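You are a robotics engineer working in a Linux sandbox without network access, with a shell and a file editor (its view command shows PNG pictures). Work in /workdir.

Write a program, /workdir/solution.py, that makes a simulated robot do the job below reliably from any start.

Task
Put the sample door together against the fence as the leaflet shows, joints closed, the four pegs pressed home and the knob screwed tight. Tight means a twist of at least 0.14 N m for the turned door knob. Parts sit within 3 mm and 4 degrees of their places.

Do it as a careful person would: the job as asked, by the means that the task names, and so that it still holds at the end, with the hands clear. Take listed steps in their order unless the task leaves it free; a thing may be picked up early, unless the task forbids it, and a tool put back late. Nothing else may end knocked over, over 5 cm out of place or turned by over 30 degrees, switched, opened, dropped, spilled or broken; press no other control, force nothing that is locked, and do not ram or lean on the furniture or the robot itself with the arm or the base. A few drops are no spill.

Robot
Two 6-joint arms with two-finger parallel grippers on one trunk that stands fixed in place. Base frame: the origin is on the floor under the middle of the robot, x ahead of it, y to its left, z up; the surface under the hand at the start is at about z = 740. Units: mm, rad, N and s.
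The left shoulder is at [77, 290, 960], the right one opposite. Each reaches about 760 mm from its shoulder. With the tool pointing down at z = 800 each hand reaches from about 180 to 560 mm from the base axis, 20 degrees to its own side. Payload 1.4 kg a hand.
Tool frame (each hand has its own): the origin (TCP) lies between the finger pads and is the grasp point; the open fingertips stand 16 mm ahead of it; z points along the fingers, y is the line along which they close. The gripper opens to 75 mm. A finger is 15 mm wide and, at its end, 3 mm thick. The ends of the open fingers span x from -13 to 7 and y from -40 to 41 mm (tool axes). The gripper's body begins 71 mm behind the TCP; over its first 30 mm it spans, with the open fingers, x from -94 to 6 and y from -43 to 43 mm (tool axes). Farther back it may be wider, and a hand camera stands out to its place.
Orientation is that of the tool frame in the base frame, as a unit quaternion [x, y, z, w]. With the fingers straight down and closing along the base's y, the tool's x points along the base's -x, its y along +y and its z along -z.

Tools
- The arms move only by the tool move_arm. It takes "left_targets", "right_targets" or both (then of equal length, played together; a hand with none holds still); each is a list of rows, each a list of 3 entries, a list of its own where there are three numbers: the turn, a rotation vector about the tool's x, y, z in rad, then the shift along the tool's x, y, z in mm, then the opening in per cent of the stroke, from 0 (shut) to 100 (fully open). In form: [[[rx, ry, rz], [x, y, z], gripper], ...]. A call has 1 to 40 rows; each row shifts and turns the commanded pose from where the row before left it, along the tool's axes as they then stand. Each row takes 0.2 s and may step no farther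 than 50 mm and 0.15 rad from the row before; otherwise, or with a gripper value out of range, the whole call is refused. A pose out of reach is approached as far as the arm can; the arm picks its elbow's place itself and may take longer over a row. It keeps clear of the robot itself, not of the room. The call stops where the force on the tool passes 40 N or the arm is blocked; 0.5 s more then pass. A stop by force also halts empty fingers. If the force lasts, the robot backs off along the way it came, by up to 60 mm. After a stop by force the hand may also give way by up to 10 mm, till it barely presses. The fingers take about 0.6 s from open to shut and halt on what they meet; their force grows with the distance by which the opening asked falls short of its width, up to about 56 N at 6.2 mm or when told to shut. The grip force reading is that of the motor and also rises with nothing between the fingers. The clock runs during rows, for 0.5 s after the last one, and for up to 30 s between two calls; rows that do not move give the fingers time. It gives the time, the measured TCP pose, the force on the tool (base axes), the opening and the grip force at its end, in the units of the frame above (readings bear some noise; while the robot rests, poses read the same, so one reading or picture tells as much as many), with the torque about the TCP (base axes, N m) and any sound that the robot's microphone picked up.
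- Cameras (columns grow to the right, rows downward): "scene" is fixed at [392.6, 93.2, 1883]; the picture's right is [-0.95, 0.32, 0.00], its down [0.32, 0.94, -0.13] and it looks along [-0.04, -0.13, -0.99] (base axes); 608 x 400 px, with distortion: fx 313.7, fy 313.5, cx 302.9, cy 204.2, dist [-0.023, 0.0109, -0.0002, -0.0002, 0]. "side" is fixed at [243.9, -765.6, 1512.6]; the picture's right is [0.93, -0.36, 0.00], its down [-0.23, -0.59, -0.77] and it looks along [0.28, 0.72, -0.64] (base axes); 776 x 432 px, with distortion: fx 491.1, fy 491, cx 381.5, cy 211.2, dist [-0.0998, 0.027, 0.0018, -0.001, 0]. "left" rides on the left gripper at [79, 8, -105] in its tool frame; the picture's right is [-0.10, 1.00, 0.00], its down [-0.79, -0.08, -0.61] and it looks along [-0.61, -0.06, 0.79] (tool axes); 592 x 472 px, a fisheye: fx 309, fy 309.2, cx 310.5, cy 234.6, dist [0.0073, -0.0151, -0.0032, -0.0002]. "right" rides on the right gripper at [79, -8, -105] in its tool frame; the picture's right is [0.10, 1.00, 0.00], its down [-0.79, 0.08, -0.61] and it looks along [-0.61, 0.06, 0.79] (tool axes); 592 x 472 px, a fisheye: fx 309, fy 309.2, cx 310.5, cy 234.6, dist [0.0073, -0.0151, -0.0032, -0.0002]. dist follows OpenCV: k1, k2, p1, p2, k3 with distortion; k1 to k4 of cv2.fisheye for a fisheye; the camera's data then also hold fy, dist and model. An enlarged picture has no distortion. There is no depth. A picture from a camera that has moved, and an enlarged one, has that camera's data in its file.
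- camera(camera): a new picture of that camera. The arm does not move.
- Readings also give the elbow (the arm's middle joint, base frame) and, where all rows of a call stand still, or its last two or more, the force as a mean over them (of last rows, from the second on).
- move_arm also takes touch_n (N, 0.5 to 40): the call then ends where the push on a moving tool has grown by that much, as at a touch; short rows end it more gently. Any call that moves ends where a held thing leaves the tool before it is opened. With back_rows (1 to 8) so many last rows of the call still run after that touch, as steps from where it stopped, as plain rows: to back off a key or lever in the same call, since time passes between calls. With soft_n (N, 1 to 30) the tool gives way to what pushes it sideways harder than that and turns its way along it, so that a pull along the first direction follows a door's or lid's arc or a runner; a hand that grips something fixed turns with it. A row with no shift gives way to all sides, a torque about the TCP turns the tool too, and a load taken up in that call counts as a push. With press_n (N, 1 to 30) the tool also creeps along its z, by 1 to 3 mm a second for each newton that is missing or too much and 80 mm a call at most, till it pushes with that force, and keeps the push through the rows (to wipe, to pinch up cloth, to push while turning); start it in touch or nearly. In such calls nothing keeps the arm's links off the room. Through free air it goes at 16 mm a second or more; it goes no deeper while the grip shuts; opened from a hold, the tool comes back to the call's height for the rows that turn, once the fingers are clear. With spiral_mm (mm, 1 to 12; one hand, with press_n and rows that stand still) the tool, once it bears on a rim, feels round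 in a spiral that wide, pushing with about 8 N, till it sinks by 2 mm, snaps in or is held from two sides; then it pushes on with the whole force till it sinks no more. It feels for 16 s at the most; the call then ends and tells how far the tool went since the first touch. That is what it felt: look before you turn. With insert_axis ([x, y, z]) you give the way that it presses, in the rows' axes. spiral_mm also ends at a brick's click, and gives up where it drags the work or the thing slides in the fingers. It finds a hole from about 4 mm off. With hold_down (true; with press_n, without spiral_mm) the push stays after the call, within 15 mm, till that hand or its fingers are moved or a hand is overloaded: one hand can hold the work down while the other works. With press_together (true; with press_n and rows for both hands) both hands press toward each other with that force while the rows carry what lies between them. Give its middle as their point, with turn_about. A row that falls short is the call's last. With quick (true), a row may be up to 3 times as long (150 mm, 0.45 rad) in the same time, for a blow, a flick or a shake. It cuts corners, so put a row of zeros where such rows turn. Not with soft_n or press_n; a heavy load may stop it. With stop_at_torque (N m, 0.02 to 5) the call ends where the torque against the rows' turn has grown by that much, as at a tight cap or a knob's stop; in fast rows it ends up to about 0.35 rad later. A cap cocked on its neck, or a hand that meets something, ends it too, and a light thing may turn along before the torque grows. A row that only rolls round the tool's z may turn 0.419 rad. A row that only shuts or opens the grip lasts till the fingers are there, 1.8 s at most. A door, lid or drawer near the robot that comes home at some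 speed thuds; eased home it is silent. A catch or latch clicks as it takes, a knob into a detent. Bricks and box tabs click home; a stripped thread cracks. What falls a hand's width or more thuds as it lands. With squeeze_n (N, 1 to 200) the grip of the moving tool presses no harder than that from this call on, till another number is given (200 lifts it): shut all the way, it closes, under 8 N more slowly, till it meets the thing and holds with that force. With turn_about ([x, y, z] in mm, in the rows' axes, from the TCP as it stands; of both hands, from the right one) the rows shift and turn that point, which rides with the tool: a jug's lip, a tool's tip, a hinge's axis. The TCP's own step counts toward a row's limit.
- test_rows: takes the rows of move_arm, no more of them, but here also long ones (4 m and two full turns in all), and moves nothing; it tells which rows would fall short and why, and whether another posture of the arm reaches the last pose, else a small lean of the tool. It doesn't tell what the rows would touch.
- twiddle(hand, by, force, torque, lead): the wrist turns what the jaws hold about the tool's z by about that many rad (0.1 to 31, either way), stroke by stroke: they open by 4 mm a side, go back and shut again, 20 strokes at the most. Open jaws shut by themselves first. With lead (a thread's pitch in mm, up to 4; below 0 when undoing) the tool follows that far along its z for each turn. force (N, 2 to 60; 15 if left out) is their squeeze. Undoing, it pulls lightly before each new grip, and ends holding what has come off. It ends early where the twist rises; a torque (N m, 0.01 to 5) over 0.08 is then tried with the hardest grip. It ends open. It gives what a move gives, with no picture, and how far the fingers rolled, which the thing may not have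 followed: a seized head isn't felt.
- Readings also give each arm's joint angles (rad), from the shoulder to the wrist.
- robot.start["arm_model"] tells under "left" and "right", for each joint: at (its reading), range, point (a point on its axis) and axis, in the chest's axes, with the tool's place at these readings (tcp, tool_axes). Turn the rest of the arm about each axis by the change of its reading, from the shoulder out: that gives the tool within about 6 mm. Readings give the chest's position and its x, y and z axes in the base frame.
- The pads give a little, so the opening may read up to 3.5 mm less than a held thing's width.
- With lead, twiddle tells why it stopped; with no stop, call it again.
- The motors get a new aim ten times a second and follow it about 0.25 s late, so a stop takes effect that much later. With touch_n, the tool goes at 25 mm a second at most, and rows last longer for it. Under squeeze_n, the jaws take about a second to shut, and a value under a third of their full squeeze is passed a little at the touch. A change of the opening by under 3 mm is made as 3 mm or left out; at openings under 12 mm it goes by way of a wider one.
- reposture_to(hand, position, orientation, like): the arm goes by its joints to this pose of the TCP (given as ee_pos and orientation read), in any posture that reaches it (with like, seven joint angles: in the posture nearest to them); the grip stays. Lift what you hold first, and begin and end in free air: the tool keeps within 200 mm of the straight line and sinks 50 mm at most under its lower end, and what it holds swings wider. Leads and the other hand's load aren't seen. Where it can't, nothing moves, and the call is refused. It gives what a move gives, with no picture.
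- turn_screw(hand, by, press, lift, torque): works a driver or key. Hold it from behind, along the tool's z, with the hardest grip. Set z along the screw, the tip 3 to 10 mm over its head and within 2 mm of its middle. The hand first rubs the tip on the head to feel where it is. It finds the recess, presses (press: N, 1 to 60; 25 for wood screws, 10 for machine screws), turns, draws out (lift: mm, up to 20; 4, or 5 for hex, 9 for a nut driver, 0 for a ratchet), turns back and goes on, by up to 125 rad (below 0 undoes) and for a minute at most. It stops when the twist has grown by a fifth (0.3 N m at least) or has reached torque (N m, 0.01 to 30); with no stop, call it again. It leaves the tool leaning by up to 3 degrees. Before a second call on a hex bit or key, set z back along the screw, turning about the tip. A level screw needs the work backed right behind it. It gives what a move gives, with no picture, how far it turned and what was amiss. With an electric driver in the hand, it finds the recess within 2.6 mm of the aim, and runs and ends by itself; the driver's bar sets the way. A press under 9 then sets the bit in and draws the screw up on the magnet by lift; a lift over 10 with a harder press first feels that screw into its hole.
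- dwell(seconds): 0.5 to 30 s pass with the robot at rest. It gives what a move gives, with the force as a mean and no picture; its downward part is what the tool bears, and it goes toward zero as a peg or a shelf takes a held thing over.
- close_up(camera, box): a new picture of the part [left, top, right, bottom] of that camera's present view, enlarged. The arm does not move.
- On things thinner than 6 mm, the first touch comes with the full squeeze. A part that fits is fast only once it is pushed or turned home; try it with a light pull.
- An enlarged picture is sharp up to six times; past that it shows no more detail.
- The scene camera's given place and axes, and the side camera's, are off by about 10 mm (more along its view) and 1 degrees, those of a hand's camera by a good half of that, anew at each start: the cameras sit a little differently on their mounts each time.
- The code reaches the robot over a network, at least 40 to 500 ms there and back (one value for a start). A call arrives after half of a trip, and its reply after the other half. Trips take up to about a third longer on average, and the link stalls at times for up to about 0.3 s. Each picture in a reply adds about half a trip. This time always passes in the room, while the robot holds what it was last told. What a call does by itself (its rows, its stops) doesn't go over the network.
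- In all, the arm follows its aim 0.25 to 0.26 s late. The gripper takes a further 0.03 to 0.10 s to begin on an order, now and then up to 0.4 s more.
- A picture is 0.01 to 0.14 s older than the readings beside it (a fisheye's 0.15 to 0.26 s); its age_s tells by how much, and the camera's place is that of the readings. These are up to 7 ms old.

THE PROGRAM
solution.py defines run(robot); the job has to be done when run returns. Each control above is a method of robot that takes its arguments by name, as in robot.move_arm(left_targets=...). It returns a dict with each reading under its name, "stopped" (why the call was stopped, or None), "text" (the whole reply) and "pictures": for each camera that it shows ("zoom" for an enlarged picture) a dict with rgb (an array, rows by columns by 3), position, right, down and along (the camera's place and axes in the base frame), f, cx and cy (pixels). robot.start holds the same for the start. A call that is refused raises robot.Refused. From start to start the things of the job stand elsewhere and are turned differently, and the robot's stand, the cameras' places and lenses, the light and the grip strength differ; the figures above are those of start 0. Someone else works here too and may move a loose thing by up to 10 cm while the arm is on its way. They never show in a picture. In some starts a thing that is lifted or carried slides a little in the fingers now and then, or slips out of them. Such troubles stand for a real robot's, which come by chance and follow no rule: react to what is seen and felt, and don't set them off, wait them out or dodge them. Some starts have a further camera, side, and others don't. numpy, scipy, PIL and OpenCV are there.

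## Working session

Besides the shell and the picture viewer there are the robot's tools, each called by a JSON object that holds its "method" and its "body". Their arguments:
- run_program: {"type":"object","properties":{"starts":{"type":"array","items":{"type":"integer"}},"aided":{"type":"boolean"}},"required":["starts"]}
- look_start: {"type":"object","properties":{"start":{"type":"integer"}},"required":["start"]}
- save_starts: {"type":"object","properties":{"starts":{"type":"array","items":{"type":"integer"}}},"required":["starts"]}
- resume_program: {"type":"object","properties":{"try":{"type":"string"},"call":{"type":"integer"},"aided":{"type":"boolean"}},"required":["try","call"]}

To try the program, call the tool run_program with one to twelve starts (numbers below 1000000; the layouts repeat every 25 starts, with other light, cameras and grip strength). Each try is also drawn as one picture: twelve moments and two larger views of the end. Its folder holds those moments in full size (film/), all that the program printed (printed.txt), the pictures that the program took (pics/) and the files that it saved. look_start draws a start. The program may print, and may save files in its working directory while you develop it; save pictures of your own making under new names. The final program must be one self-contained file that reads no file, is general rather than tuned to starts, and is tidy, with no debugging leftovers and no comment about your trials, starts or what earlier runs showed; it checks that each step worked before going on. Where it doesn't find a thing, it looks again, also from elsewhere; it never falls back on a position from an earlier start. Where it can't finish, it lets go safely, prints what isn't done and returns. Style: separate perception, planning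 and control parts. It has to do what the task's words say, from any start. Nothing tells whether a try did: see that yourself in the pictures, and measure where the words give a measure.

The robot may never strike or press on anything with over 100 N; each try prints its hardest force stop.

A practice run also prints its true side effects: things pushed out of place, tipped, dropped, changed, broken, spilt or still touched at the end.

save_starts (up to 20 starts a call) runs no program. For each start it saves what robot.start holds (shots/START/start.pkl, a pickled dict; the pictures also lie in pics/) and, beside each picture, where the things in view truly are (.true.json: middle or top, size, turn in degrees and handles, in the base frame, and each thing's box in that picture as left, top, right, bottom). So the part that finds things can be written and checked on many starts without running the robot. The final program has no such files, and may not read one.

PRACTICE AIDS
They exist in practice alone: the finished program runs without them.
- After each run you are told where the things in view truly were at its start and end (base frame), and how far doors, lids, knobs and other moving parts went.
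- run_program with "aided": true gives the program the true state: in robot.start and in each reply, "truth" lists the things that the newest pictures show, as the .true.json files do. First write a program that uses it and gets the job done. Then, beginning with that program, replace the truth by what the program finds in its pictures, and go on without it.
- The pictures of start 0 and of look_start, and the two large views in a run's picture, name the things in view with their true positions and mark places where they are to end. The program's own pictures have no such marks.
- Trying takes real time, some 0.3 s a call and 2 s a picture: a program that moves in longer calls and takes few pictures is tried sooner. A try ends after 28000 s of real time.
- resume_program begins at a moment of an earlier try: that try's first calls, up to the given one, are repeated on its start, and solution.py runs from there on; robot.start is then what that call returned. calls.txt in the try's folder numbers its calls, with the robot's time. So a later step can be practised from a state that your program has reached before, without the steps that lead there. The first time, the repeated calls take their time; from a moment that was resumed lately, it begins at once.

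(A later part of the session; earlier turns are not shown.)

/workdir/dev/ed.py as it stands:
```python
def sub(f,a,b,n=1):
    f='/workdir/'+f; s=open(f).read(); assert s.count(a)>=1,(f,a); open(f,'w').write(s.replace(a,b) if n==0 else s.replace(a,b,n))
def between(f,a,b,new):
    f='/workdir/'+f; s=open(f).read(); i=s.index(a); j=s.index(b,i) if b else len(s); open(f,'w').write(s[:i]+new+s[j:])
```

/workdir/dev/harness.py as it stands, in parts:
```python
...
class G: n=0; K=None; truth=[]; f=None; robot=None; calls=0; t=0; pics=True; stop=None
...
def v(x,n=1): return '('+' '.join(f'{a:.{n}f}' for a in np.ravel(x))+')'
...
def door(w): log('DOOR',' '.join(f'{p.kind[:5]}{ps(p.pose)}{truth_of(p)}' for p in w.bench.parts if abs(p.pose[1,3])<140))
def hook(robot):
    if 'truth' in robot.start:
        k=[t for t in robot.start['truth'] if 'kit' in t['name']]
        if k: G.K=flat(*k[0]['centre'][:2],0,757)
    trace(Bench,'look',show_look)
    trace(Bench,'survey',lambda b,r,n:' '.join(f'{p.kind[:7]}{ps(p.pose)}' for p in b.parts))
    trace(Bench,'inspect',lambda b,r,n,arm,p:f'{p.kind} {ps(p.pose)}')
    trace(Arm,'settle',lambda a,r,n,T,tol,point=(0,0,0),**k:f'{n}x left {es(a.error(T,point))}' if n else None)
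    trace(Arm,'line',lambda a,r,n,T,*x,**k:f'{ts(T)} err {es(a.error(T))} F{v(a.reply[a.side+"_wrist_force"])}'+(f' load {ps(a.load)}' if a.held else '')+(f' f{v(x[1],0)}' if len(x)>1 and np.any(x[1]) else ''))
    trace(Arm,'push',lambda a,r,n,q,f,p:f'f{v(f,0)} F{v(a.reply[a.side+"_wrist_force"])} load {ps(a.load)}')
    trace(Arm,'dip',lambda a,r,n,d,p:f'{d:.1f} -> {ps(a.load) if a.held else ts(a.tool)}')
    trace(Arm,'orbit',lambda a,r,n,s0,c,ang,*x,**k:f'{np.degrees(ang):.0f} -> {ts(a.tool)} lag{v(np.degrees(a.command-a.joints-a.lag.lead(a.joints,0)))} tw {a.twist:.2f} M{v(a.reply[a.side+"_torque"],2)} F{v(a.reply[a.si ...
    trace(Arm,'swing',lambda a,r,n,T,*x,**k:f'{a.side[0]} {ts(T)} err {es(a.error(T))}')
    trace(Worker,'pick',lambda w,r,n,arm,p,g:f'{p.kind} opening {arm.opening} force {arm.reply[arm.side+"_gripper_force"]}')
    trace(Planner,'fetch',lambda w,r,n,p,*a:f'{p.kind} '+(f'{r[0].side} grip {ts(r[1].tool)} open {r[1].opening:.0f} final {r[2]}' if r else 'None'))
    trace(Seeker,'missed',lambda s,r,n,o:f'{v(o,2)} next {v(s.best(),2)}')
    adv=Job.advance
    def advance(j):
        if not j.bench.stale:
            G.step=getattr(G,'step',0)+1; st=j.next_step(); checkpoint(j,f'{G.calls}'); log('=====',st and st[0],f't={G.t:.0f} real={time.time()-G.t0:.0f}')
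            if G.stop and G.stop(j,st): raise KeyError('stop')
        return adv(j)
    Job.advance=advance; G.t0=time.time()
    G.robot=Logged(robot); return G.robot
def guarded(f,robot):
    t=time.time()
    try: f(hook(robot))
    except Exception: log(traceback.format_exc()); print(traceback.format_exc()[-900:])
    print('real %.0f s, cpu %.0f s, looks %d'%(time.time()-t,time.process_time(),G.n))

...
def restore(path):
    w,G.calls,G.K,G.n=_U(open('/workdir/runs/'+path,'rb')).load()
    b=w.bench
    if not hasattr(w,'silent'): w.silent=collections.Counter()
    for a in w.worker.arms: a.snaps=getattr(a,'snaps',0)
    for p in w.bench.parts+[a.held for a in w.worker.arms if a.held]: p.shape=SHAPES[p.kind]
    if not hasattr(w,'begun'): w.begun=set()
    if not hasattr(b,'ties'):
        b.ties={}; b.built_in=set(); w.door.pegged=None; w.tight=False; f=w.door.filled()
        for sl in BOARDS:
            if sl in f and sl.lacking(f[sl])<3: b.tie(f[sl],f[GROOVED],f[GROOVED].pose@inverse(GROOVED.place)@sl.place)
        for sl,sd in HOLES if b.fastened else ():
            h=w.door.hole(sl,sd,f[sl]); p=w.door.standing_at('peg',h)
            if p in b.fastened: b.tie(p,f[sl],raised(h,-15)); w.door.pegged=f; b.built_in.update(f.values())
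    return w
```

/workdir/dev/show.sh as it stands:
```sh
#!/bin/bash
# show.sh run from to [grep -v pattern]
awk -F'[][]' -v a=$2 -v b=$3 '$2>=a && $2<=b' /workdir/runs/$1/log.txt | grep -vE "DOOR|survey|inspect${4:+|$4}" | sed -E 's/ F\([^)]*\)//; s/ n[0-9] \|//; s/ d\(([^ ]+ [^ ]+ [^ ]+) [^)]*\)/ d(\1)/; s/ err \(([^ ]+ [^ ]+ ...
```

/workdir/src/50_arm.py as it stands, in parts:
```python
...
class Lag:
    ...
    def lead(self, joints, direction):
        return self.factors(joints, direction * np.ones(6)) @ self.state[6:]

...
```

```bash
cd /workdir; W=200 dev/show.sh 034_start11 368 500 | head -150
```

```text
[368] ===== pressing peg 1 home t=0 real=0
[368] fetch peg right grip (-10.6 0 38.2 0 28) open 24 final True
[368] fetch peg right grip (-10.6 0 38.2 0 28) open 24 final True
[369] swing r (-5.1 -372.4 68.2 -14.5 28) e(-1 -0.6 0.4)
[370] look #90 r (-4.8 -372.2 67.5 -14.7 27.7) sh 0.81/709 d(-0.6 -0.3 -0.3) peg (5.9 -375.4 2 0 0) 0.80/79 T(-0.9 0.4 -0.5 90 0)
[372] line (-4.3 -372.7 62.2 -14.5 28) e(-0.1 -0.3 -1)
[373] look #91 r (-4.1 -372.3 63.3 -14.6 28.1) sh 0.77/645 d(0.1 0.1 0.1) peg (6 -375.4 2 0 0) 0.77/78 T(-1 0.4 -0.5 90 0)
[374] line (-4.2 -372.7 40.2 -14.5 28) e(-0.2 0.2 0.4)
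[376] look #92 r (-3.9 -373 39.7 -14.7 28.1) sh 0.79/422 d(0 0 0) peg (5.9 -375.2 2 -14.5 0.1) 0.80/15 T(-0.9 0.2 0.5 90 0)
[376] pick peg opening 6.5 force 55.7
[377] line (-3.9 -373 59.7 -14.7 28.1) e(0.4 -0.6 0.9) load (5.5 -374.5 21.1 -14.7 0.4)
[378] line (-4.3 -372.4 88.7 -14.9 27.9) e(-2.2 0.4 -1.2) load (7.7 -374.9 52.3 -14.8 0.4)
[379] swing r (98 -113 88.7 17.3 28.1) e(-2.1 4.2 -0.6)
[380] look #93 r (100.6 -117.6 89.2 16.3 28.5) sh 0.89/454 d(0.6 -0.4 -0.1) peg (110.3 -114.4 51.4 16.5 0.5) 0.94/53 T(-1.2 -0.6 0.1 121 0)
[381] line (97.2 -113.2 61.3 17.3 28) e(1.5 1.7 1.8) load (104.6 -111.7 21.6 17.7 0.6)
[382] look #94 r (95.8 -114.9 59.6 17.5 27.5) sh 0.91/431 d(0.1 0.1 0) peg (104.8 -111.6 21.7 17.7 0.6) 1.00/19 T(-0.9 -0.4 0.8 123 1)
[384] settle 2x left (0 0.2 -0.1 -0.6 0 1.2)
[385] look #95 r (97.9 -112.8 58.9 16.2 28.1) sh 0.89/417 d(-0.3 0.5 -0.4) peg (107.2 -109.3 21.1 16.3 0.7) 1.00/19 T(-1.2 -0.5 0.4 121 1)
[386] dip 7.1 -> (106.1 -109.7 16.3 16.3 0.7)
[387] dip 2.3 -> (106.1 -109.8 16.2 16.3 0.7)
[388] line (97.2 -113.1 50.1 17.4 28) e(-1.5 0.3 -1.9) load (108.2 -110.1 14.2 17.1 0.2)
[389] line (97.2 -113.1 48 17.4 28) e(-0.4 -0.3 -0.9) load (107.1 -109.4 11.1 17.4 0.4)
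[390] line (97.2 -113.1 45 17.4 28) e(-0.9 0 -0.6) load (107.5 -109.8 7.7 17.3 0.2)
[391] line (97.2 -113.1 41.6 17.4 28) e(-0.4 -0.3 -0.4) load (107.1 -109.6 4.1 17.4 0.1)
[392] line (97.2 -113.1 38.9 17.4 28) e(-1 -0.4 -2) load (107.7 -109.4 3.1 17.4 0.3)
[394] push f(0 0 -9) load (105.6 -109.9 1.3 17.3 0.3)
[395] move_arm [('heard', 'snap')]
[395] push f(1 0 -12) load (105.3 -110 -0.6 17.3 0.1)
[396] push f(0 0 0) load (107.1 -109.3 1.7 17.3 0.3)
[398] line (97.6 -112.7 69.2 17.2 28.3) e(-0.6 -0.1 -0.2)
[399] look #96 r (98.4 -112.6 69.4 17.3 28.6) sh 0.89/461 d(0.2 0 0) peg (106.5 -109.9 2.6 0 0) 0.78/27 T(-0.5 -0.1 -0.1 122 0)
[399] ===== pressing peg 2 home t=812 real=79
[399] fetch peg right grip (-6.7 0 37.9 0 11) open 24 final False
[399] fetch peg right grip (-6.7 0 37.9 0 11) open 24 final False
[400] swing r (36.7 -373.6 69 -13.3 11) e(2.2 -2.3 -0.7)
[401] look #97 r (33.8 -371.7 69.5 -13.2 10.5) sh 0.87/589 d(-0.7 -0.4 -0.2) peg (42.9 -375.2 2 0 0) 0.95/82 T(0.1 0.2 -0.5 90 0)
[403] line (36.3 -373.6 62 -13.3 11) e(-1.6 -0.5 -2.2)
[404] look #98 r (38 -373.2 64.3 -13 11.3) sh 0.87/561 d(0.1 0 0.2) peg (42.8 -375.2 2 0.1 0) 0.93/82 T(0.2 0.2 -0.5 90 0)
[405] line (36.3 -373.6 40 -13.3 11) e(-0.8 -1 -1.5)
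[406] settle 1x left (-0.3 -0.2 0.6 0.2 -0.1 -1.1)
[408] look #99 r (36.3 -373.5 39.2 -12.2 11) sh 0.83/351 d(-0.1 -0.1 0) peg (42.8 -375.3 2 -13.4 0.2) 0.62/8 T(0.2 0.3 0.5 91 0)
[408] pick peg opening 6.8 force 55.7
[409] line (36.3 -373.5 59.2 -12.2 11) e(0 0.3 0.7) load (42.6 -375.6 21.2 -13.5 0.4)
[410] line (36.2 -373.7 89.3 -12.3 10.8) e(0.4 0 0.6) load (42.1 -375.6 51.5 -13.5 0.4)
[411] look #100 r (35.7 -373.1 88.6 -12.2 10.6) sh 0.85/415 d(-0.1 0.6 -0.2) peg (42.6 -374.6 51.8 -13.4 0.6) 1.00/22 T(-0.8 -0.5 -1.3 91 0)
[412] swing r (-102.5 -156.9 88.7 67.9 11) e(-2.1 1.1 -1.6)
[413] look #101 r (-100.4 -158.4 90.9 67.3 10.9) sh 0.85/618 d(0.1 -0.5 0.7) peg (-97.8 -151.7 54.2 21.1 0.1) 1.00/36 T(0.8 -0.3 -0.7 170 0)
[414] line (-102.5 -156.8 42.2 67.9 11) e(0.4 2.2 -0.4) load (-100.4 -152.3 5.9 21.6 0.1)
[415] look #102 r (-102.9 -159.5 42.7 67.9 10.9) sh 0.78/402 d(0 -0.4 0.1) peg (-100.3 -152.8 5.9 21.7 0.2) 1.00/36 T(0.3 -0.3 -0.4 171 0)
[416] settle 1x left (1.2 0.6 0.5 -0.7 0.2 -0.1)
[417] look #103 r (-102 -156.8 39.7 68.2 11.7) sh 0.78/400 d(-0.2 0.2 0.1) peg (-99.4 -149.6 3.1 22 0.7) 1.00/36 T(0.5 -0.2 -0.6 171 1)
[418] dip 3.7 -> (-100.9 -150.3 0.3 21.9 0.5)
[419] dip 1.5 -> (-100.8 -150.2 0.3 22 0.5)
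[421] line (-103.4 -157.6 69 68.1 11.2) e(-1.5 -0.4 0.1)
[422] look #104 r (-102.2 -156.8 69.2 68.2 11.4) sh 0.87/675 d(-0.3 0.4 0.3) peg (-100.8 -150 0 22 0) 0.97/115 T(0.8 0 -0.5 171 0)
[422] fetch peg left grip (-10.6 0 38.2 0 28) open 24 final True
[423] swing r (-282.4 -475.7 230.4 -61.1 3) e(-0.6 0.4 -0.7)
[425] swing l (-106.3 -140.9 69.2 -58.8 28) e(5.4 -4 0.5)
[426] look #105 l (-112.8 -136.7 68.4 -58.9 27.9) sh 0.81/880 d(-1.1 0.3 -0.3) peg (-100.7 -150.6 0 21.9 0) 0.91/115 T(0.7 0.6 -0.5 171 0)
[428] line (-106.2 -141.5 60.2 -58.8 28) e(9.7 -10.6 4.3)
[429] look #106 l (-116.4 -130.8 55.4 -59.2 26.3) sh 0.76/779 d(-0.5 0 -0.5) peg (-100.7 -150.6 0 21.9 0) 0.90/114 T(0.7 0.6 -0.5 171 0)
[430] line (-106.2 -141.5 38.2 -58.8 28) e(5.9 -5 5.4)
[438] settle TROUBLE the left hand is held back by [ 4. -4.  6.] mm
[438] pick TROUBLE the left hand is held back by [ 4. -4.  6.] mm
[441] line (-114.6 -131.2 69.2 -57.6 27.1) e(3.4 -4.8 3.5)
[442] swing l (-277.8 532.3 228.3 61.4 1.9) e(-1.7 -8.6 -2.8)
[447] swing r (-109.9 0.6 69.3 -0.1 25) e(-1.9 0.9 -0.8)
[448] look #107 r (-107.9 -1 70.1 -0.5 25) sh 0.82/1534 d(0.2 -0.7 0) tongued (-69.9 0.6 0 -0.1 0) 0.92/389 T(0.4 -0.6 -0.5 0 0)
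[450] line (-109.2 0.6 21.8 -0.1 25) e(-1.3 0.7 -0.6)
[451] settle 1x left (-0.9 0.4 -0.2 -0.2 0.1 -0.1)
[452] line (-103.3 0.2 21.7 0 25) e(3.3 -1.2 -1)
[453] line (-105.6 0.2 21.7 0 25) e(-2.2 -1.1 -1.7) f(8 0 0)
[454] line (-109.3 1.5 25.7 -0.9 25) e(-2 3.1 1)
[455] line (-107.4 -1.6 69.3 -1.4 24.8) e(-0.9 -1 -1.5)
[456] look #108 r (-106.3 -0.6 70.8 -1.3 24.8) sh 0.82/1486 d(0.2 0.1 0.1) tongued (-69.7 0.4 0 0 0) 0.92/390 T(0.2 -0.4 -0.5 0 0)
[456] ===== pressing peg 2 home t=916 real=193
[456] fetch peg left grip (-10.6 0 38.2 0 28) open 24 final True
[456] fetch peg left grip (-10.6 0 38.2 0 28) open 24 final True
[457] swing r (-282.1 -475.5 230.3 -61 3) e(-2.6 0.3 -0.3)
[458] swing l (-105.7 -141.1 69.2 -58.8 28) e(2.9 -2 -2.7)
[459] look #109 l (-108.5 -139 72.2 -58.5 28.6) sh 0.80/776 d(0.1 0.1 0.3) peg (-100.8 -150.6 0 21.8 0) 0.91/114 T(0.8 0.6 -0.5 171 0)
[461] line (-106.2 -141.5 60.2 -58.9 28) e(3.4 -3.8 -4)
[462] look #110 l (-109.1 -137.6 64.5 -58.7 28) sh 0.79/765 d(0.5 0.1 0.3) peg (-100.8 -150.5 0 21.7 0) 0.93/114 T(0.8 0.5 -0.5 171 0)
[463] line (-106.3 -141.5 38.2 -58.9 28) e(3.7 -3.9 2.6)
[469] settle 6x left (0.7 -1.1 1.3 0.8 1 -0.2)
[471] look #111 l (-107.3 -140.9 37.5 -58.8 29.3) sh 0.76/610 d(-0.3 -0.4 0.1) peg (-100.8 -151 0.2 -59 0.5) 1.00/49 T(0 0 0.3 171 1)
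[471] pick peg opening 6.8 force 56.1
[472] line (-107.3 -140.9 57.5 -58.8 29.3) e(2.5 -4 3.4) load (-103.7 -146.5 16.6 -59.1 0.9)
[473] line (-109.8 -136.8 89.6 -58.9 28.5) e(2.6 -4.2 1.8) load (-106.4 -142 50.2 -59.3 1.4)
[474] swing l (96 114.9 89.4 -23.9 29.2) e(1.2 -1.1 -2.2)
[475] look #112 l (95.2 116.5 91.5 -24.2 29.1) sh 0.87/681 d(0.4 0.4 -0.1) peg (106.1 111.8 54.1 -24.4 0.6) 1.00/49 T(-1 0.4 0.4 -155 1)
[476] line (95.7 115.2 60.8 -23.9 29.2) e(1.2 -2 1.6) load (105 112.4 21.7 -24.3 0.8)
[477] look #113 l (94.8 117.5 59.3 -24.1 28.6) sh 0.89/624 d(0.4 0.3 0.2) peg (105.4 112.7 21.9 -24.3 0.9) 1.00/18 T(-0.5 0.5 0.6 -155 1)
[479] settle 2x left (-0.3 0.2 0.1 0.2 0 -0.9)
[480] look #114 l (96.4 114.3 58 -23 29.2) sh 0.89/605 d(-0.6 -0.3 -0.7) peg (107.2 109.1 20.8 -23.1 0.3) 1.00/13 T(-1.3 0.8 0.7 -154 1)
[481] settle 1x left (0.4 0.2 0.6 0 -0.1 -0.3)
[482] look #115 l (96.7 114.8 58.1 -23.6 29.2) sh 0.89/610 d(0.3 0.2 0) peg (107.6 109.6 21 -23.7 0.1) 1.00/15 T(-0.5 0.5 0.5 -155 0)
[483] dip 7 -> (106.1 110.3 15.1 -23.6 0.6)
[484] line (95.7 115.5 48.2 -24 29.2) e(-1.2 0.8 -2.4) load (107.9 109.3 13.5 -24.1 0.2)
[485] line (95.7 115.5 46.7 -24 29.2) e(-0.6 0.5 -0.3) load (107.2 109.5 9.8 -24 0.1)
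[486] line (95.7 115.5 42.9 -24 29.2) e(0 0.1 0.9) load (106.5 110 4.9 -24.1 0.2)
[487] line (95.7 115.5 38.1 -24 29.2) e(-0.3 0 -1.3) load (106.8 110.1 2.3 -24 0)
[489] push f(0 -0 -9) load (105.6 110.2 0.7 -24 0.3)
[490] move_arm [('heard', 'snap')]
[490] push f(1 -0 -12) load (104.7 110.6 -1.6 -24 0.6)
[491] push f(0 0 0) load (107.3 110 1 -24 0)
[493] line (96.3 115.3 69.2 -23.9 29.2) e(0 -0.1 1.7)
[494] look #116 l (96.5 114.9 67.9 -24.1 29.3) sh 0.89/659 d(0.1 -0.4 0.4) peg (106.6 110.1 3 0 0) 1.00/15 T(-0.6 -0.1 -0.5 -155 0)
[494] ===== pressing peg 3 home t=980 real=280
[494] Traceback (most recent call last):
```

```bash
cd /workdir; ls runs/034_start11 | grep -v "^v" | tr '\n' ' '; sed -n '420,442p' runs/034_start11/calls.txt | cut -c1-260; tail -3 runs/034_start11/calls.txt | cut -c1-200; cat dev/lagdata.py | head -30
```

```text
calls.txt cp_368.pkl cp_399.pkl cp_456.pkl cp_494.pkl film film.png log.txt pics printed.txt solution.py 420 847.1 s move_arm
421 849.0 s move_arm
422 849.2 s camera
423 856.0 s move_arm
424 864.8 s move_arm
425 865.7 s move_arm
426 865.9 s camera
427 868.0 s move_arm
428 869.5 s move_arm
429 869.7 s camera
430 872.2 s move_arm
431 873.3 s move_arm
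432 874.4 s move_arm
433 875.5 s move_arm
434 876.7 s move_arm
435 877.8 s move_arm
436 878.9 s move_arm
437 880.0 s move_arm
438 881.2 s move_arm
439 882.3 s move_arm
440 883.4 s move_arm
441 885.5 s move_arm
442 894.1 s move_arm
492 977.8 s move_arm
493 979.7 s move_arm
494 979.9 s camera
import sys; sys.path.insert(0,'/workdir/dev')
from lib import *
def load(run):
    R,st=pickle.load(open(f'/workdir/runs/{run}/raw.pkl','rb')); return R,st
if __name__=='__main__':
    R,st=load(sys.argv[1]); a,b=int(sys.argv[2]),int(sys.argv[3])
    f=lambda x:' '.join(f'{np.degrees(k):5.2f}' for k in x)
    for r in R:
        if a<=r['n']<=b:
            print(r['n'],r['side'][0],len(r['sent']),'want',f(r['path'][-1]-r['q0']),'| got',f(r['q']-r['q0']),'| lag',f(r['sent'][-1]-r['q']),'| c',f(r['c']-r['sent'][-1])[:11])
```

```bash
cd /workdir; python3 - <<'E'
import sys; sys.path.insert(0,'dev')
from ed import *
sub('dev/harness.py','''    adv=Job.advance
''','''    run0=Arm.run; raw=open('raw.txt','w'); dg=lambda x:v(np.degrees(x),2)
    def run(a,path,force=None,point=TIP):
        q0=a.joints
        try: run0(a,path,force,point)
        finally: print(f'[{G.calls}]',a.side[0],len(path),'q',v(np.degrees(a.joints),1),'want',dg(path[-1]-q0),'miss',dg(a.joints-path[-1]),'lag',dg(a.command-a.joints),'bias',dg(a.lag.lead(a.joints,0)),'M',v(a.reply[a.side+'_torque'],2),'F',v(a.reply[a.side+'_wrist_force']),'el',v(a.reply[a.side+'_elbow'],0),'' if force is None else 'touch',file=raw,flush=True)
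    Arm.run=run
    adv=Job.advance
''')
E
cat > solution.py <<'E'
import sys; sys.path.insert(0,'/workdir/dev')
from harness import *
def f(r):
    j=restore('034_start11/cp_399.pkl')
    G.stop=lambda j,st: G.calls>420
    j.run()
def run(robot): guarded(f, robot)
E
```

```text
(no output)
```

{"method": "resume_program", "body": {"try": "034_start11", "call": 399, "aided": true}}

```text
start 11: the program ran to its end; ended at 853 s after 69 calls; force stops 0; side effects: none; picture: runs/035_start11/film.png
truly, at the start (base frame, mm): tongued stile middle [344.0, -325.0, 771.0], turned 90.0 degrees; tenoned rail middle [500.0, -235.0, 766.0], turned -90.0 degrees; tenoned rail middle [500.0, -310.0, 766.0], turned -90.0 degrees; tongued board middle [350.0, 275.0, 766.0], turned -90.0 degrees; tongued board middle [424.0, 275.0, 766.0], turned -90.0 degrees; tongued board middle [498.0, 275.0, 766.0], turned -90.0 degrees; tongued board middle [572.0, 275.0, 766.0], turned -90.0 degrees; walnut peg middle [465.0, -405.0, 776.0], turned 0.0 degrees; walnut peg middle [503.0, -405.0, 776.0], turned 0.0 degrees; walnut peg middle [541.0, -405.0, 776.0], turned 0.0 degrees; walnut peg middle [579.0, -405.0, 776.0], turned 0.0 degrees; turned door knob middle [413.0, -386.0, 771.0], turned -163.0 degrees; sample door kit board middle [460.0, -30.0, 755.0], turned -90.0 degrees; grooved stile middle [572.0, -30.0, 766.0], turned -90.0 degrees
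truly, at the end (base frame, mm): tongued stile middle [392.0, -30.0, 771.0], turned 90.0 degrees; tenoned rail middle [481.0, 81.0, 766.0], turned 90.0 degrees; tenoned rail middle [481.0, -141.0, 766.0], turned -90.0 degrees; tongued board middle [538.0, -30.0, 766.0], turned -90.0 degrees; tongued board middle [502.0, -30.0, 766.0], turned -90.0 degrees; tongued board middle [466.0, -30.0, 766.0], turned -90.0 degrees; tongued board middle [430.0, -30.0, 766.0], turned -90.0 degrees; walnut peg middle [566.0, -140.0, 777.0], turned 32.0 degrees; walnut peg middle [503.0, -405.0, 776.0], turned 0.0 degrees; walnut peg middle [541.0, -405.0, 776.0], turned 0.0 degrees; walnut peg middle [579.0, -405.0, 776.0], turned 0.0 degrees; turned door knob middle [413.0, -386.0, 771.0], turned -163.0 degrees
While laying the grooved stile: no loose grooved stile is to be seen.
While laying the grooved stile: no loose grooved stile is to be seen.
While laying the grooved stile: no loose grooved stile is to be seen.
While laying the grooved stile: no loose grooved stile is to be seen.
While laying the grooved stile: no loose grooved stile is to be seen.
While laying the grooved stile: no loose grooved stile is to be seen.
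While laying the grooved stile: no loose grooved stile is to be seen.
While laying the grooved stile: no loose grooved stile is to be seen.
While laying the grooved stile: no loose grooved stile is to be seen.
Not done: laying the grooved stile and the steps after it.
real 73 s, cpu 15 s, looks 96
```

```bash
cd /workdir; python3 - <<'E'
import sys; sys.path.insert(0,'dev')
from ed import *
sub('dev/harness.py','''    b=w.bench
''','''    b=w.bench; N={s.name:s for s in SLOTS}
    if getattr(w.door,'pegged',None): w.door.pegged={N[k.name]:p for k,p in w.door.pegged.items()}
    w.pushes=collections.Counter({N[k.name]:p for k,p in w.pushes.items()})
''')
E
```

```text
(no output)
```

{"method": "resume_program", "body": {"try": "034_start11", "call": 399, "aided": true}}

```text
start 11: the program ran to its end; ended at 978 s after 103 calls; force stops 0; side effects: none; picture: runs/036_start11/film.png
truly, at the start (base frame, mm): tongued stile middle [344.0, -325.0, 771.0], turned 90.0 degrees; tenoned rail middle [500.0, -235.0, 766.0], turned -90.0 degrees; tenoned rail middle [500.0, -310.0, 766.0], turned -90.0 degrees; tongued board middle [350.0, 275.0, 766.0], turned -90.0 degrees; tongued board middle [424.0, 275.0, 766.0], turned -90.0 degrees; tongued board middle [498.0, 275.0, 766.0], turned -90.0 degrees; tongued board middle [572.0, 275.0, 766.0], turned -90.0 degrees; walnut peg middle [465.0, -405.0, 776.0], turned 0.0 degrees; walnut peg middle [503.0, -405.0, 776.0], turned 0.0 degrees; walnut peg middle [541.0, -405.0, 776.0], turned 0.0 degrees; walnut peg middle [579.0, -405.0, 776.0], turned 0.0 degrees; turned door knob middle [413.0, -386.0, 771.0], turned -163.0 degrees; sample door kit board middle [460.0, -30.0, 755.0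], turned -90.0 degrees; grooved stile middle [572.0, -30.0, 766.0], turned -90.0 degrees
truly, at the end (base frame, mm): tongued stile middle [392.0, -30.0, 771.0], turned 90.0 degrees; tenoned rail middle [481.0, 81.0, 766.0], turned 90.0 degrees; tenoned rail middle [481.0, -141.0, 766.0], turned -90.0 degrees; tongued board middle [538.0, -30.0, 766.0], turned -90.0 degrees; tongued board middle [502.0, -30.0, 766.0], turned -90.0 degrees; tongued board middle [466.0, -30.0, 766.0], turned -90.0 degrees; tongued board middle [430.0, -30.0, 766.0], turned -90.0 degrees; walnut peg middle [566.0, -140.0, 777.0], turned 32.0 degrees; walnut peg middle [566.0, 80.0, 777.0], turned 114.0 degrees; walnut peg middle [541.0, -405.0, 776.0], turned 0.0 degrees; walnut peg middle [579.0, -405.0, 776.0], turned 0.0 degrees; turned door knob middle [413.0, -386.0, 771.0], turned -163.0 degrees; grooved stile middle [572.0, -30.0, 766.0], turned -90.0 degrees; sample door kit board middle [460.0, -30.0, 755.0], turned -90.0 degrees; sample door leaflet middle [753.0, -82.0, 873.0], turned -94.0 degrees; blue buffing cloth middle [651.0, 505.0, 758.0], its own corners [[542.0, 476.0, 741.0], [650.0, 502.0, 741.0], [771.0, 572.0, 741.0], [674.0, 441.0, 741.0]], 26% lying open
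While pressing peg 2 home: the left hand is held back by [ 6. -1.  5.] mm.
Traceback (most recent call last):
  File "/workdir/dev/harness.py", line 85, in guarded
    try: f(hook(robot))
         ~^^^^^^^^^^^^^
  File "solution.py", line 6, in f
    j.run()
    ~~~~~^^
  File "/workdir/src/70_job.py", line 188, in run
    if self.advance():
       ~~~~~~~~~~~~^^
  File "/workdir/dev/harness.py", line 79, in advance
    if G.stop and G.stop(j,st): raise KeyError('stop')
                                ^^^^^^^^^^^^^^^^^^^^^^
KeyError: 'stop'

real 217 s, cpu 12 s, looks 114
```

```bash
cd /workdir; ls runs | tail -3; grep " l " runs/036_start11/raw.txt | sed -E 's/ M \(.*//' | cut -c1-230 | head -40
```

```text
034_start11
035_start11
036_start11
[426] l 33 q (59.8 53.0 65.1 32.0 91.0 -0.5) want (119.25 54.58 -42.21 -40.00 0.98 -0.33) miss (0.86 -1.85 4.70 -2.81 0.11 0.21) lag (-0.28 3.46 -6.15 1.73 0.67 0.81) bias (0.17 0.01 -0.37 0.12 0.20 0.27)
[429] l 2 q (59.6 53.8 66.0 31.5 90.7 -0.6) want (-0.47 2.72 -4.08 1.44 -0.12 -0.17) miss (0.27 -1.99 5.15 -1.95 -0.17 0.11) lag (-0.49 3.60 -6.60 3.23 -0.21 -0.58) bias (0.17 0.05 -0.38 0.11 0.20 0.27)
[431] l 5 q (59.6 55.9 67.1 27.3 90.9 -0.7) want (-0.44 3.63 -3.06 -1.75 0.04 -0.11) miss (0.41 -1.55 4.15 -2.48 0.20 -0.01) lag (-0.63 3.21 -5.63 1.45 0.58 -0.46) bias (0.17 0.08 -0.39 0.22 0.20 0.27)
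[432] l 1 q (59.9 56.0 66.8 28.0 92.5 0.4) want (0.00 1.53 -4.06 2.45 1.68 1.28) miss (0.29 -1.45 3.74 -1.76 -0.13 -0.18) lag (-0.12 3.13 -5.21 3.11 0.92 1.19) bias (0.17 0.08 -0.44 0.27 0.20 0.28)
[433] l 1 q (59.7 55.9 66.9 27.5 90.9 -0.8) want (-0.56 0.95 -2.25 0.00 -1.79 -1.27) miss (0.33 -0.96 2.37 -0.51 0.22 0.06) lag (-0.55 2.62 -3.88 0.80 -0.60 -0.54) bias (0.12 0.08 -0.59 0.29 0.10 0.24)
[434] l 1 q (59.9 56.4 66.5 27.7 92.4 0.7) want (0.00 2.07 -4.49 2.28 1.78 1.53) miss (0.23 -1.62 4.12 -2.09 -0.27 -0.05) lag (-0.12 3.31 -5.79 3.53 0.96 1.03) bias (0.12 0.09 -0.61 0.32 0.11 0.24)
[435] l 1 q (59.6 56.2 66.5 26.7 90.6 -0.7) want (-0.60 0.00 -2.16 0.00 -1.89 -1.65) miss (0.31 -0.18 2.15 -0.97 0.06 0.26) lag (-0.58 0.26 -3.85 1.32 -0.55 -0.77) bias (0.06 0.08 -0.79 0.37 0.07 0.13)
[436] l 1 q (59.5 56.2 66.5 26.6 90.6 -0.9) want (-0.51 0.00 -1.84 0.53 0.00 -0.13) miss (0.42 -0.00 1.85 -0.63 -0.01 -0.09) lag (-0.76 0.08 -3.74 2.19 0.08 -0.53) bias (-0.00 0.07 -0.95 0.47 0.08 0.15)
[437] l 1 q (59.5 56.2 66.5 26.6 90.6 -0.9) want (-0.50 0.00 -1.85 0.93 0.00 0.00) miss (0.49 -0.02 1.85 -0.93 0.01 0.01) lag (-0.89 0.08 -3.89 2.57 0.07 0.14) bias (-0.07 0.06 -1.11 0.57 0.08 0.15)
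[438] l 1 q (59.5 56.2 66.5 26.7 90.6 -0.9) want (-0.50 0.00 -1.83 1.21 0.00 0.00) miss (0.48 -0.00 1.80 -1.12 0.00 -0.00) lag (-0.95 0.05 -3.99 2.85 0.07 0.15) bias (-0.13 0.05 -1.25 0.68 0.08 0.15)
[439] l 1 q (59.5 56.2 66.5 26.7 90.6 -0.9) want (-0.50 0.00 -1.80 1.44 0.00 0.00) miss (0.48 -0.02 1.80 -1.43 0.00 -0.00) lag (-1.00 0.08 -4.16 3.27 0.08 0.15) bias (-0.18 0.04 -1.38 0.78 0.08 0.15)
[440] l 1 q (59.7 56.2 67.8 26.5 90.6 -0.9) want (0.00 0.00 0.00 0.00 0.00 0.00) miss (0.25 0.03 1.27 -0.18 -0.01 0.01) lag (-0.43 0.01 -2.64 0.96 0.09 0.14) bias (-0.18 0.04 -1.37 0.76 0.08 0.15)
[442] l 5 q (59.5 51.3 67.3 32.3 90.3 -1.0) want (-0.05 -3.64 -3.81 7.46 -0.03 -0.04) miss (-0.16 -1.24 2.76 -1.32 -0.26 -0.03) lag (-0.42 -0.31 -5.24 3.21 -0.25 -0.58) bias (-0.18 0.09 -1.42 0.81 0.08 0.15)
[443] l 25 q (-60.7 1.3 100.9 74.6 90.3 -0.9) want (-119.70 -51.28 35.80 42.16 -0.28 0.97) miss (-0.54 1.31 -2.25 0.12 0.32 -0.93) lag (-0.04 -2.40 1.92 1.12 -0.82 1.81) bias (-0.06 -0.11 -1.28 0.28 0.08 0.15)
[448] l 34 q (59.4 53.7 62.4 33.5 90.6 -0.4) want (119.58 53.68 -40.98 -39.42 0.34 0.19) miss (0.56 -1.30 2.50 -1.65 -0.08 0.33) lag (-0.21 2.87 -4.91 1.31 0.75 0.57) bias (-0.16 0.06 -1.41 0.97 0.09 0.11)
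[451] l 2 q (59.3 54.0 62.7 31.3 90.7 -0.8) want (-0.08 2.17 -1.52 -0.11 0.23 -0.26) miss (-0.04 -1.89 1.84 -2.14 -0.12 -0.14) lag (-0.51 3.56 -4.37 2.01 0.79 -0.49) bias (-0.16 0.18 -1.43 1.18 0.09 0.13)
[453] l 7 q (59.3 56.4 65.6 28.6 90.9 -0.5) want (-0.06 3.57 0.17 -1.51 0.17 0.09) miss (0.09 -1.15 2.73 -1.16 0.03 0.20) lag (-0.64 2.95 -5.28 1.26 0.63 0.67) bias (-0.17 0.37 -1.48 1.35 0.08 0.08)
[454] l 1 q (59.5 56.3 66.8 26.6 90.8 -1.2) want (0.00 0.00 0.00 -1.61 0.00 -0.78) miss (0.15 -0.10 1.21 -0.37 -0.10 0.09) lag (-0.32 0.47 -2.69 0.77 0.18 -0.75) bias (-0.18 0.37 -1.59 1.56 0.08 0.03)
[455] l 1 q (59.5 56.3 66.8 26.6 91.1 -0.9) want (0.00 0.00 -1.20 0.42 0.50 0.67) miss (-0.00 -0.01 1.18 -0.45 -0.20 -0.39) lag (-0.18 0.39 -3.89 2.97 0.88 1.18) bias (-0.18 0.37 -1.76 1.60 0.20 0.18)
[456] l 1 q (59.5 56.3 66.8 26.6 91.0 -1.1) want (0.00 0.00 -1.47 0.74 0.00 -0.30) miss (-0.00 -0.01 1.47 -0.73 -0.13 0.13) lag (-0.18 0.38 -4.33 3.30 0.33 -0.72) bias (-0.18 0.36 -1.95 1.64 0.20 0.14)
[457] l 1 q (59.5 56.2 66.8 27.0 91.0 -1.7) want (0.00 0.00 -1.76 1.02 0.00 -0.40) miss (0.03 -0.04 1.73 -0.63 -0.00 -0.23) lag (-0.21 0.40 -4.79 3.26 0.20 -0.40) bias (-0.18 0.36 -2.14 1.88 0.20 0.19)
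[458] l 1 q (59.5 56.3 66.6 27.0 91.3 -0.4) want (0.00 0.00 -1.85 0.00 0.43 1.23) miss (-0.00 0.03 1.65 0.02 -0.14 0.08) lag (-0.18 0.33 -4.92 1.93 0.93 0.86) bias (-0.18 0.36 -2.66 1.90 0.25 0.17)
[459] l 1 q (59.5 56.3 66.0 27.0 91.2 -0.9) want (0.00 0.00 -1.69 0.00 0.00 -0.60) miss (-0.02 -0.01 1.09 -0.03 -0.05 0.08) lag (-0.17 0.38 -5.00 2.00 0.30 -0.67) bias (-0.18 0.35 -2.92 1.92 0.25 0.15)
[460] l 1 q (59.5 56.2 66.3 25.7 91.2 -0.9) want (0.00 0.00 0.00 -0.46 0.00 0.00) miss (0.02 -0.03 0.34 -0.78 -0.01 0.01) lag (-0.21 0.37 -3.26 1.60 0.27 0.14) bias (-0.18 0.35 -2.94 2.14 0.25 0.15)
[461] l 1 q (59.5 55.6 66.5 25.8 91.2 -0.9) want (0.00 -0.29 0.00 0.57 0.00 0.00) miss (0.00 -0.38 0.22 -0.51 -0.00 0.00) lag (-0.18 -0.90 -3.15 3.64 0.26 0.15) bias (-0.18 0.54 -2.95 2.17 0.25 0.15)
[464] l 3 q (59.4 53.3 65.6 29.9 91.1 -1.1) want (-0.01 -1.60 -1.70 3.31 -0.00 -0.02) miss (-0.12 -0.61 0.77 0.08 -0.08 -0.17) lag (-0.45 -0.44 -4.99 3.08 -0.26 -0.44) bias (-0.18 0.54 -2.96 2.14 0.25 0.15)
[465] l 4 q (59.3 50.3 63.7 34.9 91.1 -1.2) want (-0.02 -1.93 -3.69 5.63 -0.00 -0.03) miss (-0.07 -1.10 1.82 -0.66 -0.01 -0.08) lag (-0.50 0.06 -6.06 3.80 -0.33 -0.52) bias (-0.19 0.62 -3.01 2.16 0.25 0.15)
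[466] l 17 q (24.3 46.9 69.9 32.1 91.3 -1.6) want (-34.98 -3.17 6.50 -3.46 -0.07 0.10) miss (-0.06 -0.23 -0.29 0.68 0.26 -0.50) lag (-0.52 2.39 -3.97 2.51 0.60 1.38) bias (-0.15 0.70 -2.92 1.94 0.15 0.16)
[468] l 6 q (24.2 49.5 73.3 26.6 90.9 -1.3) want (-0.18 2.43 3.45 -5.85 -0.28 0.54) miss (0.11 0.16 -0.07 0.35 -0.10 -0.26) lag (-0.65 2.12 -1.61 0.65 -0.35 1.18) bias (-0.17 0.66 -2.87 1.83 0.18 0.27)
[470] l 1 q (24.3 49.7 73.3 26.4 91.0 -1.7) want (0.00 0.22 0.00 -0.79 0.00 -0.11) miss (0.07 -0.00 0.00 0.60 0.08 -0.28) lag (-0.24 2.24 -2.89 0.28 0.10 -0.22) bias (-0.17 0.67 -2.86 1.71 0.18 0.35)
[471] l 1 q (24.2 49.6 73.3 26.4 91.0 -1.6) want (0.00 0.00 0.00 -0.60 0.00 0.38) miss (-0.06 -0.07 -0.02 0.61 -0.02 -0.28) lag (-0.11 0.72 -2.83 0.08 0.21 1.39) bias (-0.17 0.67 -2.86 1.70 0.18 0.36)
[472] l 1 q (24.2 49.7 73.2 26.4 91.0 -1.6) want (0.00 0.00 0.00 -0.58 0.00 0.28) miss (-0.01 0.01 -0.05 0.59 0.00 -0.28) lag (-0.17 0.64 -2.79 0.10 0.18 1.40) bias (-0.17 0.67 -2.85 1.68 0.18 0.37)
[473] l 1 q (24.2 49.6 73.2 26.4 91.0 -1.6) want (0.00 0.00 0.00 -0.54 0.00 0.29) miss (0.00 -0.00 -0.01 0.54 -0.00 -0.29) lag (-0.17 0.66 -2.82 0.13 0.19 1.42) bias (-0.17 0.67 -2.85 1.67 0.18 0.38)
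[474] l 1 q (24.3 49.7 73.2 26.4 91.0 -1.6) want (0.00 0.00 0.00 -0.53 0.00 0.28) miss (0.07 0.02 -0.02 0.50 0.01 -0.28) lag (-0.24 0.66 -2.86 0.17 0.17 1.42) bias (-0.17 0.67 -2.85 1.65 0.18 0.39)
[475] l 1 q (24.3 49.7 73.2 26.4 91.0 -1.6) want (0.00 0.00 0.00 -0.49 0.00 0.28) miss (-0.03 -0.01 -0.01 0.48 0.02 -0.28) lag (-0.14 0.68 -2.83 0.16 0.17 1.42) bias (-0.17 0.67 -2.85 1.63 0.18 0.40)
[476] l 1 q (24.3 49.7 73.1 26.4 91.0 -1.6) want (0.00 0.00 0.00 -0.47 0.00 0.34) miss (0.00 0.03 -0.08 0.49 -0.01 -0.34) lag (-0.18 0.64 -2.77 0.15 0.19 1.49) bias (-0.17 0.67 -2.84 1.62 0.18 0.41)
[477] l 1 q (24.3 49.7 73.1 26.4 91.0 -1.6) want (0.00 0.00 0.00 -0.41 0.00 0.32) miss (-0.00 -0.00 -0.01 0.40 0.00 -0.32) lag (-0.17 0.68 -2.84 0.22 0.18 1.50) bias (-0.17 0.67 -2.84 1.60 0.19 0.43)
[479] l 1 q (24.3 49.7 73.1 26.3 91.0 -1.1) want (0.00 0.00 0.00 -0.42 0.00 0.49) miss (0.01 -0.03 0.02 0.34 -0.00 0.02) lag (-0.18 0.68 -2.84 0.26 0.19 1.17) bias (-0.17 0.67 -2.84 1.59 0.18 0.42)
[480] l 1 q (24.2 49.7 73.1 26.3 91.0 -1.2) want (0.00 0.00 0.00 -0.36 0.00 0.00) miss (-0.05 -0.01 -0.01 0.35 -0.02 -0.10) lag (-0.13 0.66 -2.83 0.24 0.20 0.52) bias (-0.17 0.67 -2.84 1.57 0.19 0.42)
[481] l 1 q (24.2 49.7 73.0 26.3 91.0 -1.2) want (0.00 0.00 0.00 -0.34 0.00 0.00) miss (-0.01 0.03 -0.08 0.36 0.00 -0.00) lag (-0.16 0.64 -2.75 0.21 0.19 0.43) bias (-0.17 0.67 -2.84 1.56 0.19 0.42)
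```

```bash
cd /workdir; grep " l " runs/036_start11/raw.txt | sed -E 's/ want .* lag/ lag/; s/ bias \([^)]*\)//' | cut -c1-200 | sed -n '1,34p'; grep -E "^\[(426|429|431|448|451|453)\]" runs/036_start11/log.txt | cut -c1-200
```

```text
[426] l 33 q (59.8 53.0 65.1 32.0 91.0 -0.5) lag (-0.28 3.46 -6.15 1.73 0.67 0.81) M (0.02 0.01 -0.06) F (-2.8 4.9 1.0) el (176 100 1119) 
[429] l 2 q (59.6 53.8 66.0 31.5 90.7 -0.6) lag (-0.49 3.60 -6.60 3.23 -0.21 -0.58) M (0.00 0.01 0.10) F (-2.4 4.0 0.4) el (178 99 1116) 
[431] l 5 q (59.6 55.9 67.1 27.3 90.9 -0.7) lag (-0.63 3.21 -5.63 1.45 0.58 -0.46) M (0.03 0.05 0.01) F (-2.8 4.6 0.4) el (181 94 1108) 
[432] l 1 q (59.9 56.0 66.8 28.0 92.5 0.4) lag (-0.12 3.13 -5.21 3.11 0.92 1.19) M (-0.02 -0.03 -0.03) F (-1.7 3.8 -0.1) el (180 93 1108) 
[433] l 1 q (59.7 55.9 66.9 27.5 90.9 -0.8) lag (-0.55 2.62 -3.88 0.80 -0.60 -0.54) M (0.03 0.04 0.02) F (-1.2 1.3 0.5) el (181 94 1108) 
[434] l 1 q (59.9 56.4 66.5 27.7 92.4 0.7) lag (-0.12 3.31 -5.79 3.53 0.96 1.03) M (-0.02 -0.01 -0.02) F (-2.9 5.5 1.0) el (180 92 1106) 
[435] l 1 q (59.6 56.2 66.5 26.7 90.6 -0.7) lag (-0.58 0.26 -3.85 1.32 -0.55 -0.77) M (0.07 0.01 0.02) F (1.5 -3.0 -0.2) el (181 93 1107) 
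[436] l 1 q (59.5 56.2 66.5 26.6 90.6 -0.9) lag (-0.76 0.08 -3.74 2.19 0.08 -0.53) M (-0.03 0.00 0.10) F (0.8 -1.4 -0.7) el (181 94 1107) 
[437] l 1 q (59.5 56.2 66.5 26.6 90.6 -0.9) lag (-0.89 0.08 -3.89 2.57 0.07 0.14) M (0.00 -0.04 -0.02) F (2.1 -2.8 -1.0) el (182 94 1107) 
[438] l 1 q (59.5 56.2 66.5 26.7 90.6 -0.9) lag (-0.95 0.05 -3.99 2.85 0.07 0.15) M (-0.04 0.01 0.00) F (-1.1 -0.2 -0.8) el (182 94 1107) 
[439] l 1 q (59.5 56.2 66.5 26.7 90.6 -0.9) lag (-1.00 0.08 -4.16 3.27 0.08 0.15) M (-0.01 -0.04 0.03) F (1.4 -2.0 -0.8) el (182 94 1107) 
[440] l 1 q (59.7 56.2 67.8 26.5 90.6 -0.9) lag (-0.43 0.01 -2.64 0.96 0.09 0.14) M (0.02 0.00 0.00) F (2.4 -3.2 0.1) el (181 93 1107) touch
[442] l 5 q (59.5 51.3 67.3 32.3 90.3 -1.0) lag (-0.42 -0.31 -5.24 3.21 -0.25 -0.58) M (0.01 -0.01 0.07) F (-0.1 0.6 -1.1) el (175 105 1125) 
[443] l 25 q (-60.7 1.3 100.9 74.6 90.3 -0.9) lag (-0.04 -2.40 1.92 1.12 -0.82 1.81) M (0.06 -0.03 -0.01) F (2.2 1.9 1.0) el (73 323 1224) 
[448] l 34 q (59.4 53.7 62.4 33.5 90.6 -0.4) lag (-0.21 2.87 -4.91 1.31 0.75 0.57) M (-0.01 0.04 -0.06) F (-2.4 5.2 0.1) el (178 100 1116) 
[451] l 2 q (59.3 54.0 62.7 31.3 90.7 -0.8) lag (-0.51 3.56 -4.37 2.01 0.79 -0.49) M (0.02 0.07 0.02) F (0.1 0.5 0.3) el (179 99 1115) 
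[453] l 7 q (59.3 56.4 65.6 28.6 90.9 -0.5) lag (-0.64 2.95 -5.28 1.26 0.63 0.67) M (0.02 0.06 -0.02) F (-2.4 3.8 0.2) el (182 94 1106) 
[454] l 1 q (59.5 56.3 66.8 26.6 90.8 -1.2) lag (-0.32 0.47 -2.69 0.77 0.18 -0.75) M (0.02 0.01 0.02) F (2.0 -2.9 0.0) el (182 94 1106) 
[455] l 1 q (59.5 56.3 66.8 26.6 91.1 -0.9) lag (-0.18 0.39 -3.89 2.97 0.88 1.18) M (-0.03 0.03 -0.03) F (0.5 -2.1 -0.4) el (182 94 1107) 
[456] l 1 q (59.5 56.3 66.8 26.6 91.0 -1.1) lag (-0.18 0.38 -4.33 3.30 0.33 -0.72) M (-0.04 -0.04 0.02) F (0.3 -1.4 -0.6) el (182 94 1107) 
[457] l 1 q (59.5 56.2 66.8 27.0 91.0 -1.7) lag (-0.21 0.40 -4.79 3.26 0.20 -0.40) M (-0.02 0.00 0.02) F (0.3 -1.5 -1.6) el (182 94 1107) 
[458] l 1 q (59.5 56.3 66.6 27.0 91.3 -0.4) lag (-0.18 0.33 -4.92 1.93 0.93 0.86) M (0.00 -0.01 -0.04) F (-0.8 1.8 -1.2) el (182 94 1107) 
[459] l 1 q (59.5 56.3 66.0 27.0 91.2 -0.9) lag (-0.17 0.38 -5.00 2.00 0.30 -0.67) M (-0.01 0.03 0.06) F (-1.2 1.8 -1.6) el (181 94 1107) 
[460] l 1 q (59.5 56.2 66.3 25.7 91.2 -0.9) lag (-0.21 0.37 -3.26 1.60 0.27 0.14) M (0.03 0.04 0.00) F (2.2 -3.1 0.0) el (181 94 1107) 
[461] l 1 q (59.5 55.6 66.5 25.8 91.2 -0.9) lag (-0.18 -0.90 -3.15 3.64 0.26 0.15) M (0.00 -0.06 0.02) F (1.8 -3.7 -1.5) el (181 95 1109) 
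[464] l 3 q (59.4 53.3 65.6 29.9 91.1 -1.1) lag (-0.45 -0.44 -4.99 3.08 -0.26 -0.44) M (-0.06 -0.01 0.04) F (0.7 -0.7 -1.9) el (178 100 1118) touch
[465] l 4 q (59.3 50.3 63.7 34.9 91.1 -1.2) lag (-0.50 0.06 -6.06 3.80 -0.33 -0.52) M (-0.04 -0.02 0.07) F (0.3 0.1 -0.8) el (174 108 1129) 
[466] l 17 q (24.3 46.9 69.9 32.1 91.3 -1.6) lag (-0.52 2.39 -3.97 2.51 0.60 1.38) M (-0.07 -0.04 -0.01) F (-4.9 1.9 0.1) el (254 212 1140) 
[468] l 6 q (24.2 49.5 73.3 26.6 90.9 -1.3) lag (-0.65 2.12 -1.61 0.65 -0.35 1.18) M (0.06 0.02 -0.01) F (0.2 -0.3 1.0) el (261 209 1131) 
[470] l 1 q (24.3 49.7 73.3 26.4 91.0 -1.7) lag (-0.24 2.24 -2.89 0.28 0.10 -0.22) M (-0.01 0.04 0.06) F (-3.3 0.6 1.0) el (262 209 1131) 
[471] l 1 q (24.2 49.6 73.3 26.4 91.0 -1.6) lag (-0.11 0.72 -2.83 0.08 0.21 1.39) M (0.05 0.01 -0.02) F (-2.9 0.6 -0.5) el (262 209 1131) 
[472] l 1 q (24.2 49.7 73.2 26.4 91.0 -1.6) lag (-0.17 0.64 -2.79 0.10 0.18 1.40) M (0.06 0.02 0.00) F (-1.5 1.1 0.1) el (262 209 1131) 
[473] l 1 q (24.2 49.6 73.2 26.4 91.0 -1.6) lag (-0.17 0.66 -2.82 0.13 0.19 1.42) M (0.01 0.04 -0.01) F (-2.9 0.9 -0.9) el (262 209 1131) 
[474] l 1 q (24.3 49.7 73.2 26.4 91.0 -1.6) lag (-0.24 0.66 -2.86 0.17 0.17 1.42) M (0.01 0.04 -0.03) F (-2.3 1.6 -0.3) el (262 209 1131) 
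[426] swing l (-107.0 -141.5 69.2 -58.9 28.0) err (7.0 -5.3 3.4 0.0 0.0 0.1)
[429] line (-106.3 -142.0 60.2 -58.9 28.0) err (11.0 -9.1 7.2 -0.9 -0.7 0.4) F(-2.4 4.0 0.4)
[431] line (-106.2 -142.0 38.2 -58.9 28.0) err (7.4 -4.8 5.0 -0.1 0.0 0.4) F(-2.8 4.6 0.4)
[448] swing l (-106.2 -142.0 69.2 -58.9 28.0) err (2.7 -1.8 -2.0 0.6 0.0 -0.1)
[451] line (-107.0 -142.3 60.2 -59.0 28.0) err (-1.0 4.0 -10.4 1.9 1.1 0.3) F(0.1 0.5 0.3)
[453] line (-107.0 -142.3 38.2 -59.0 28.0) err (3.9 -5.3 2.6 -0.3 -0.3 -0.1) F(-2.4 3.8 0.2)
```

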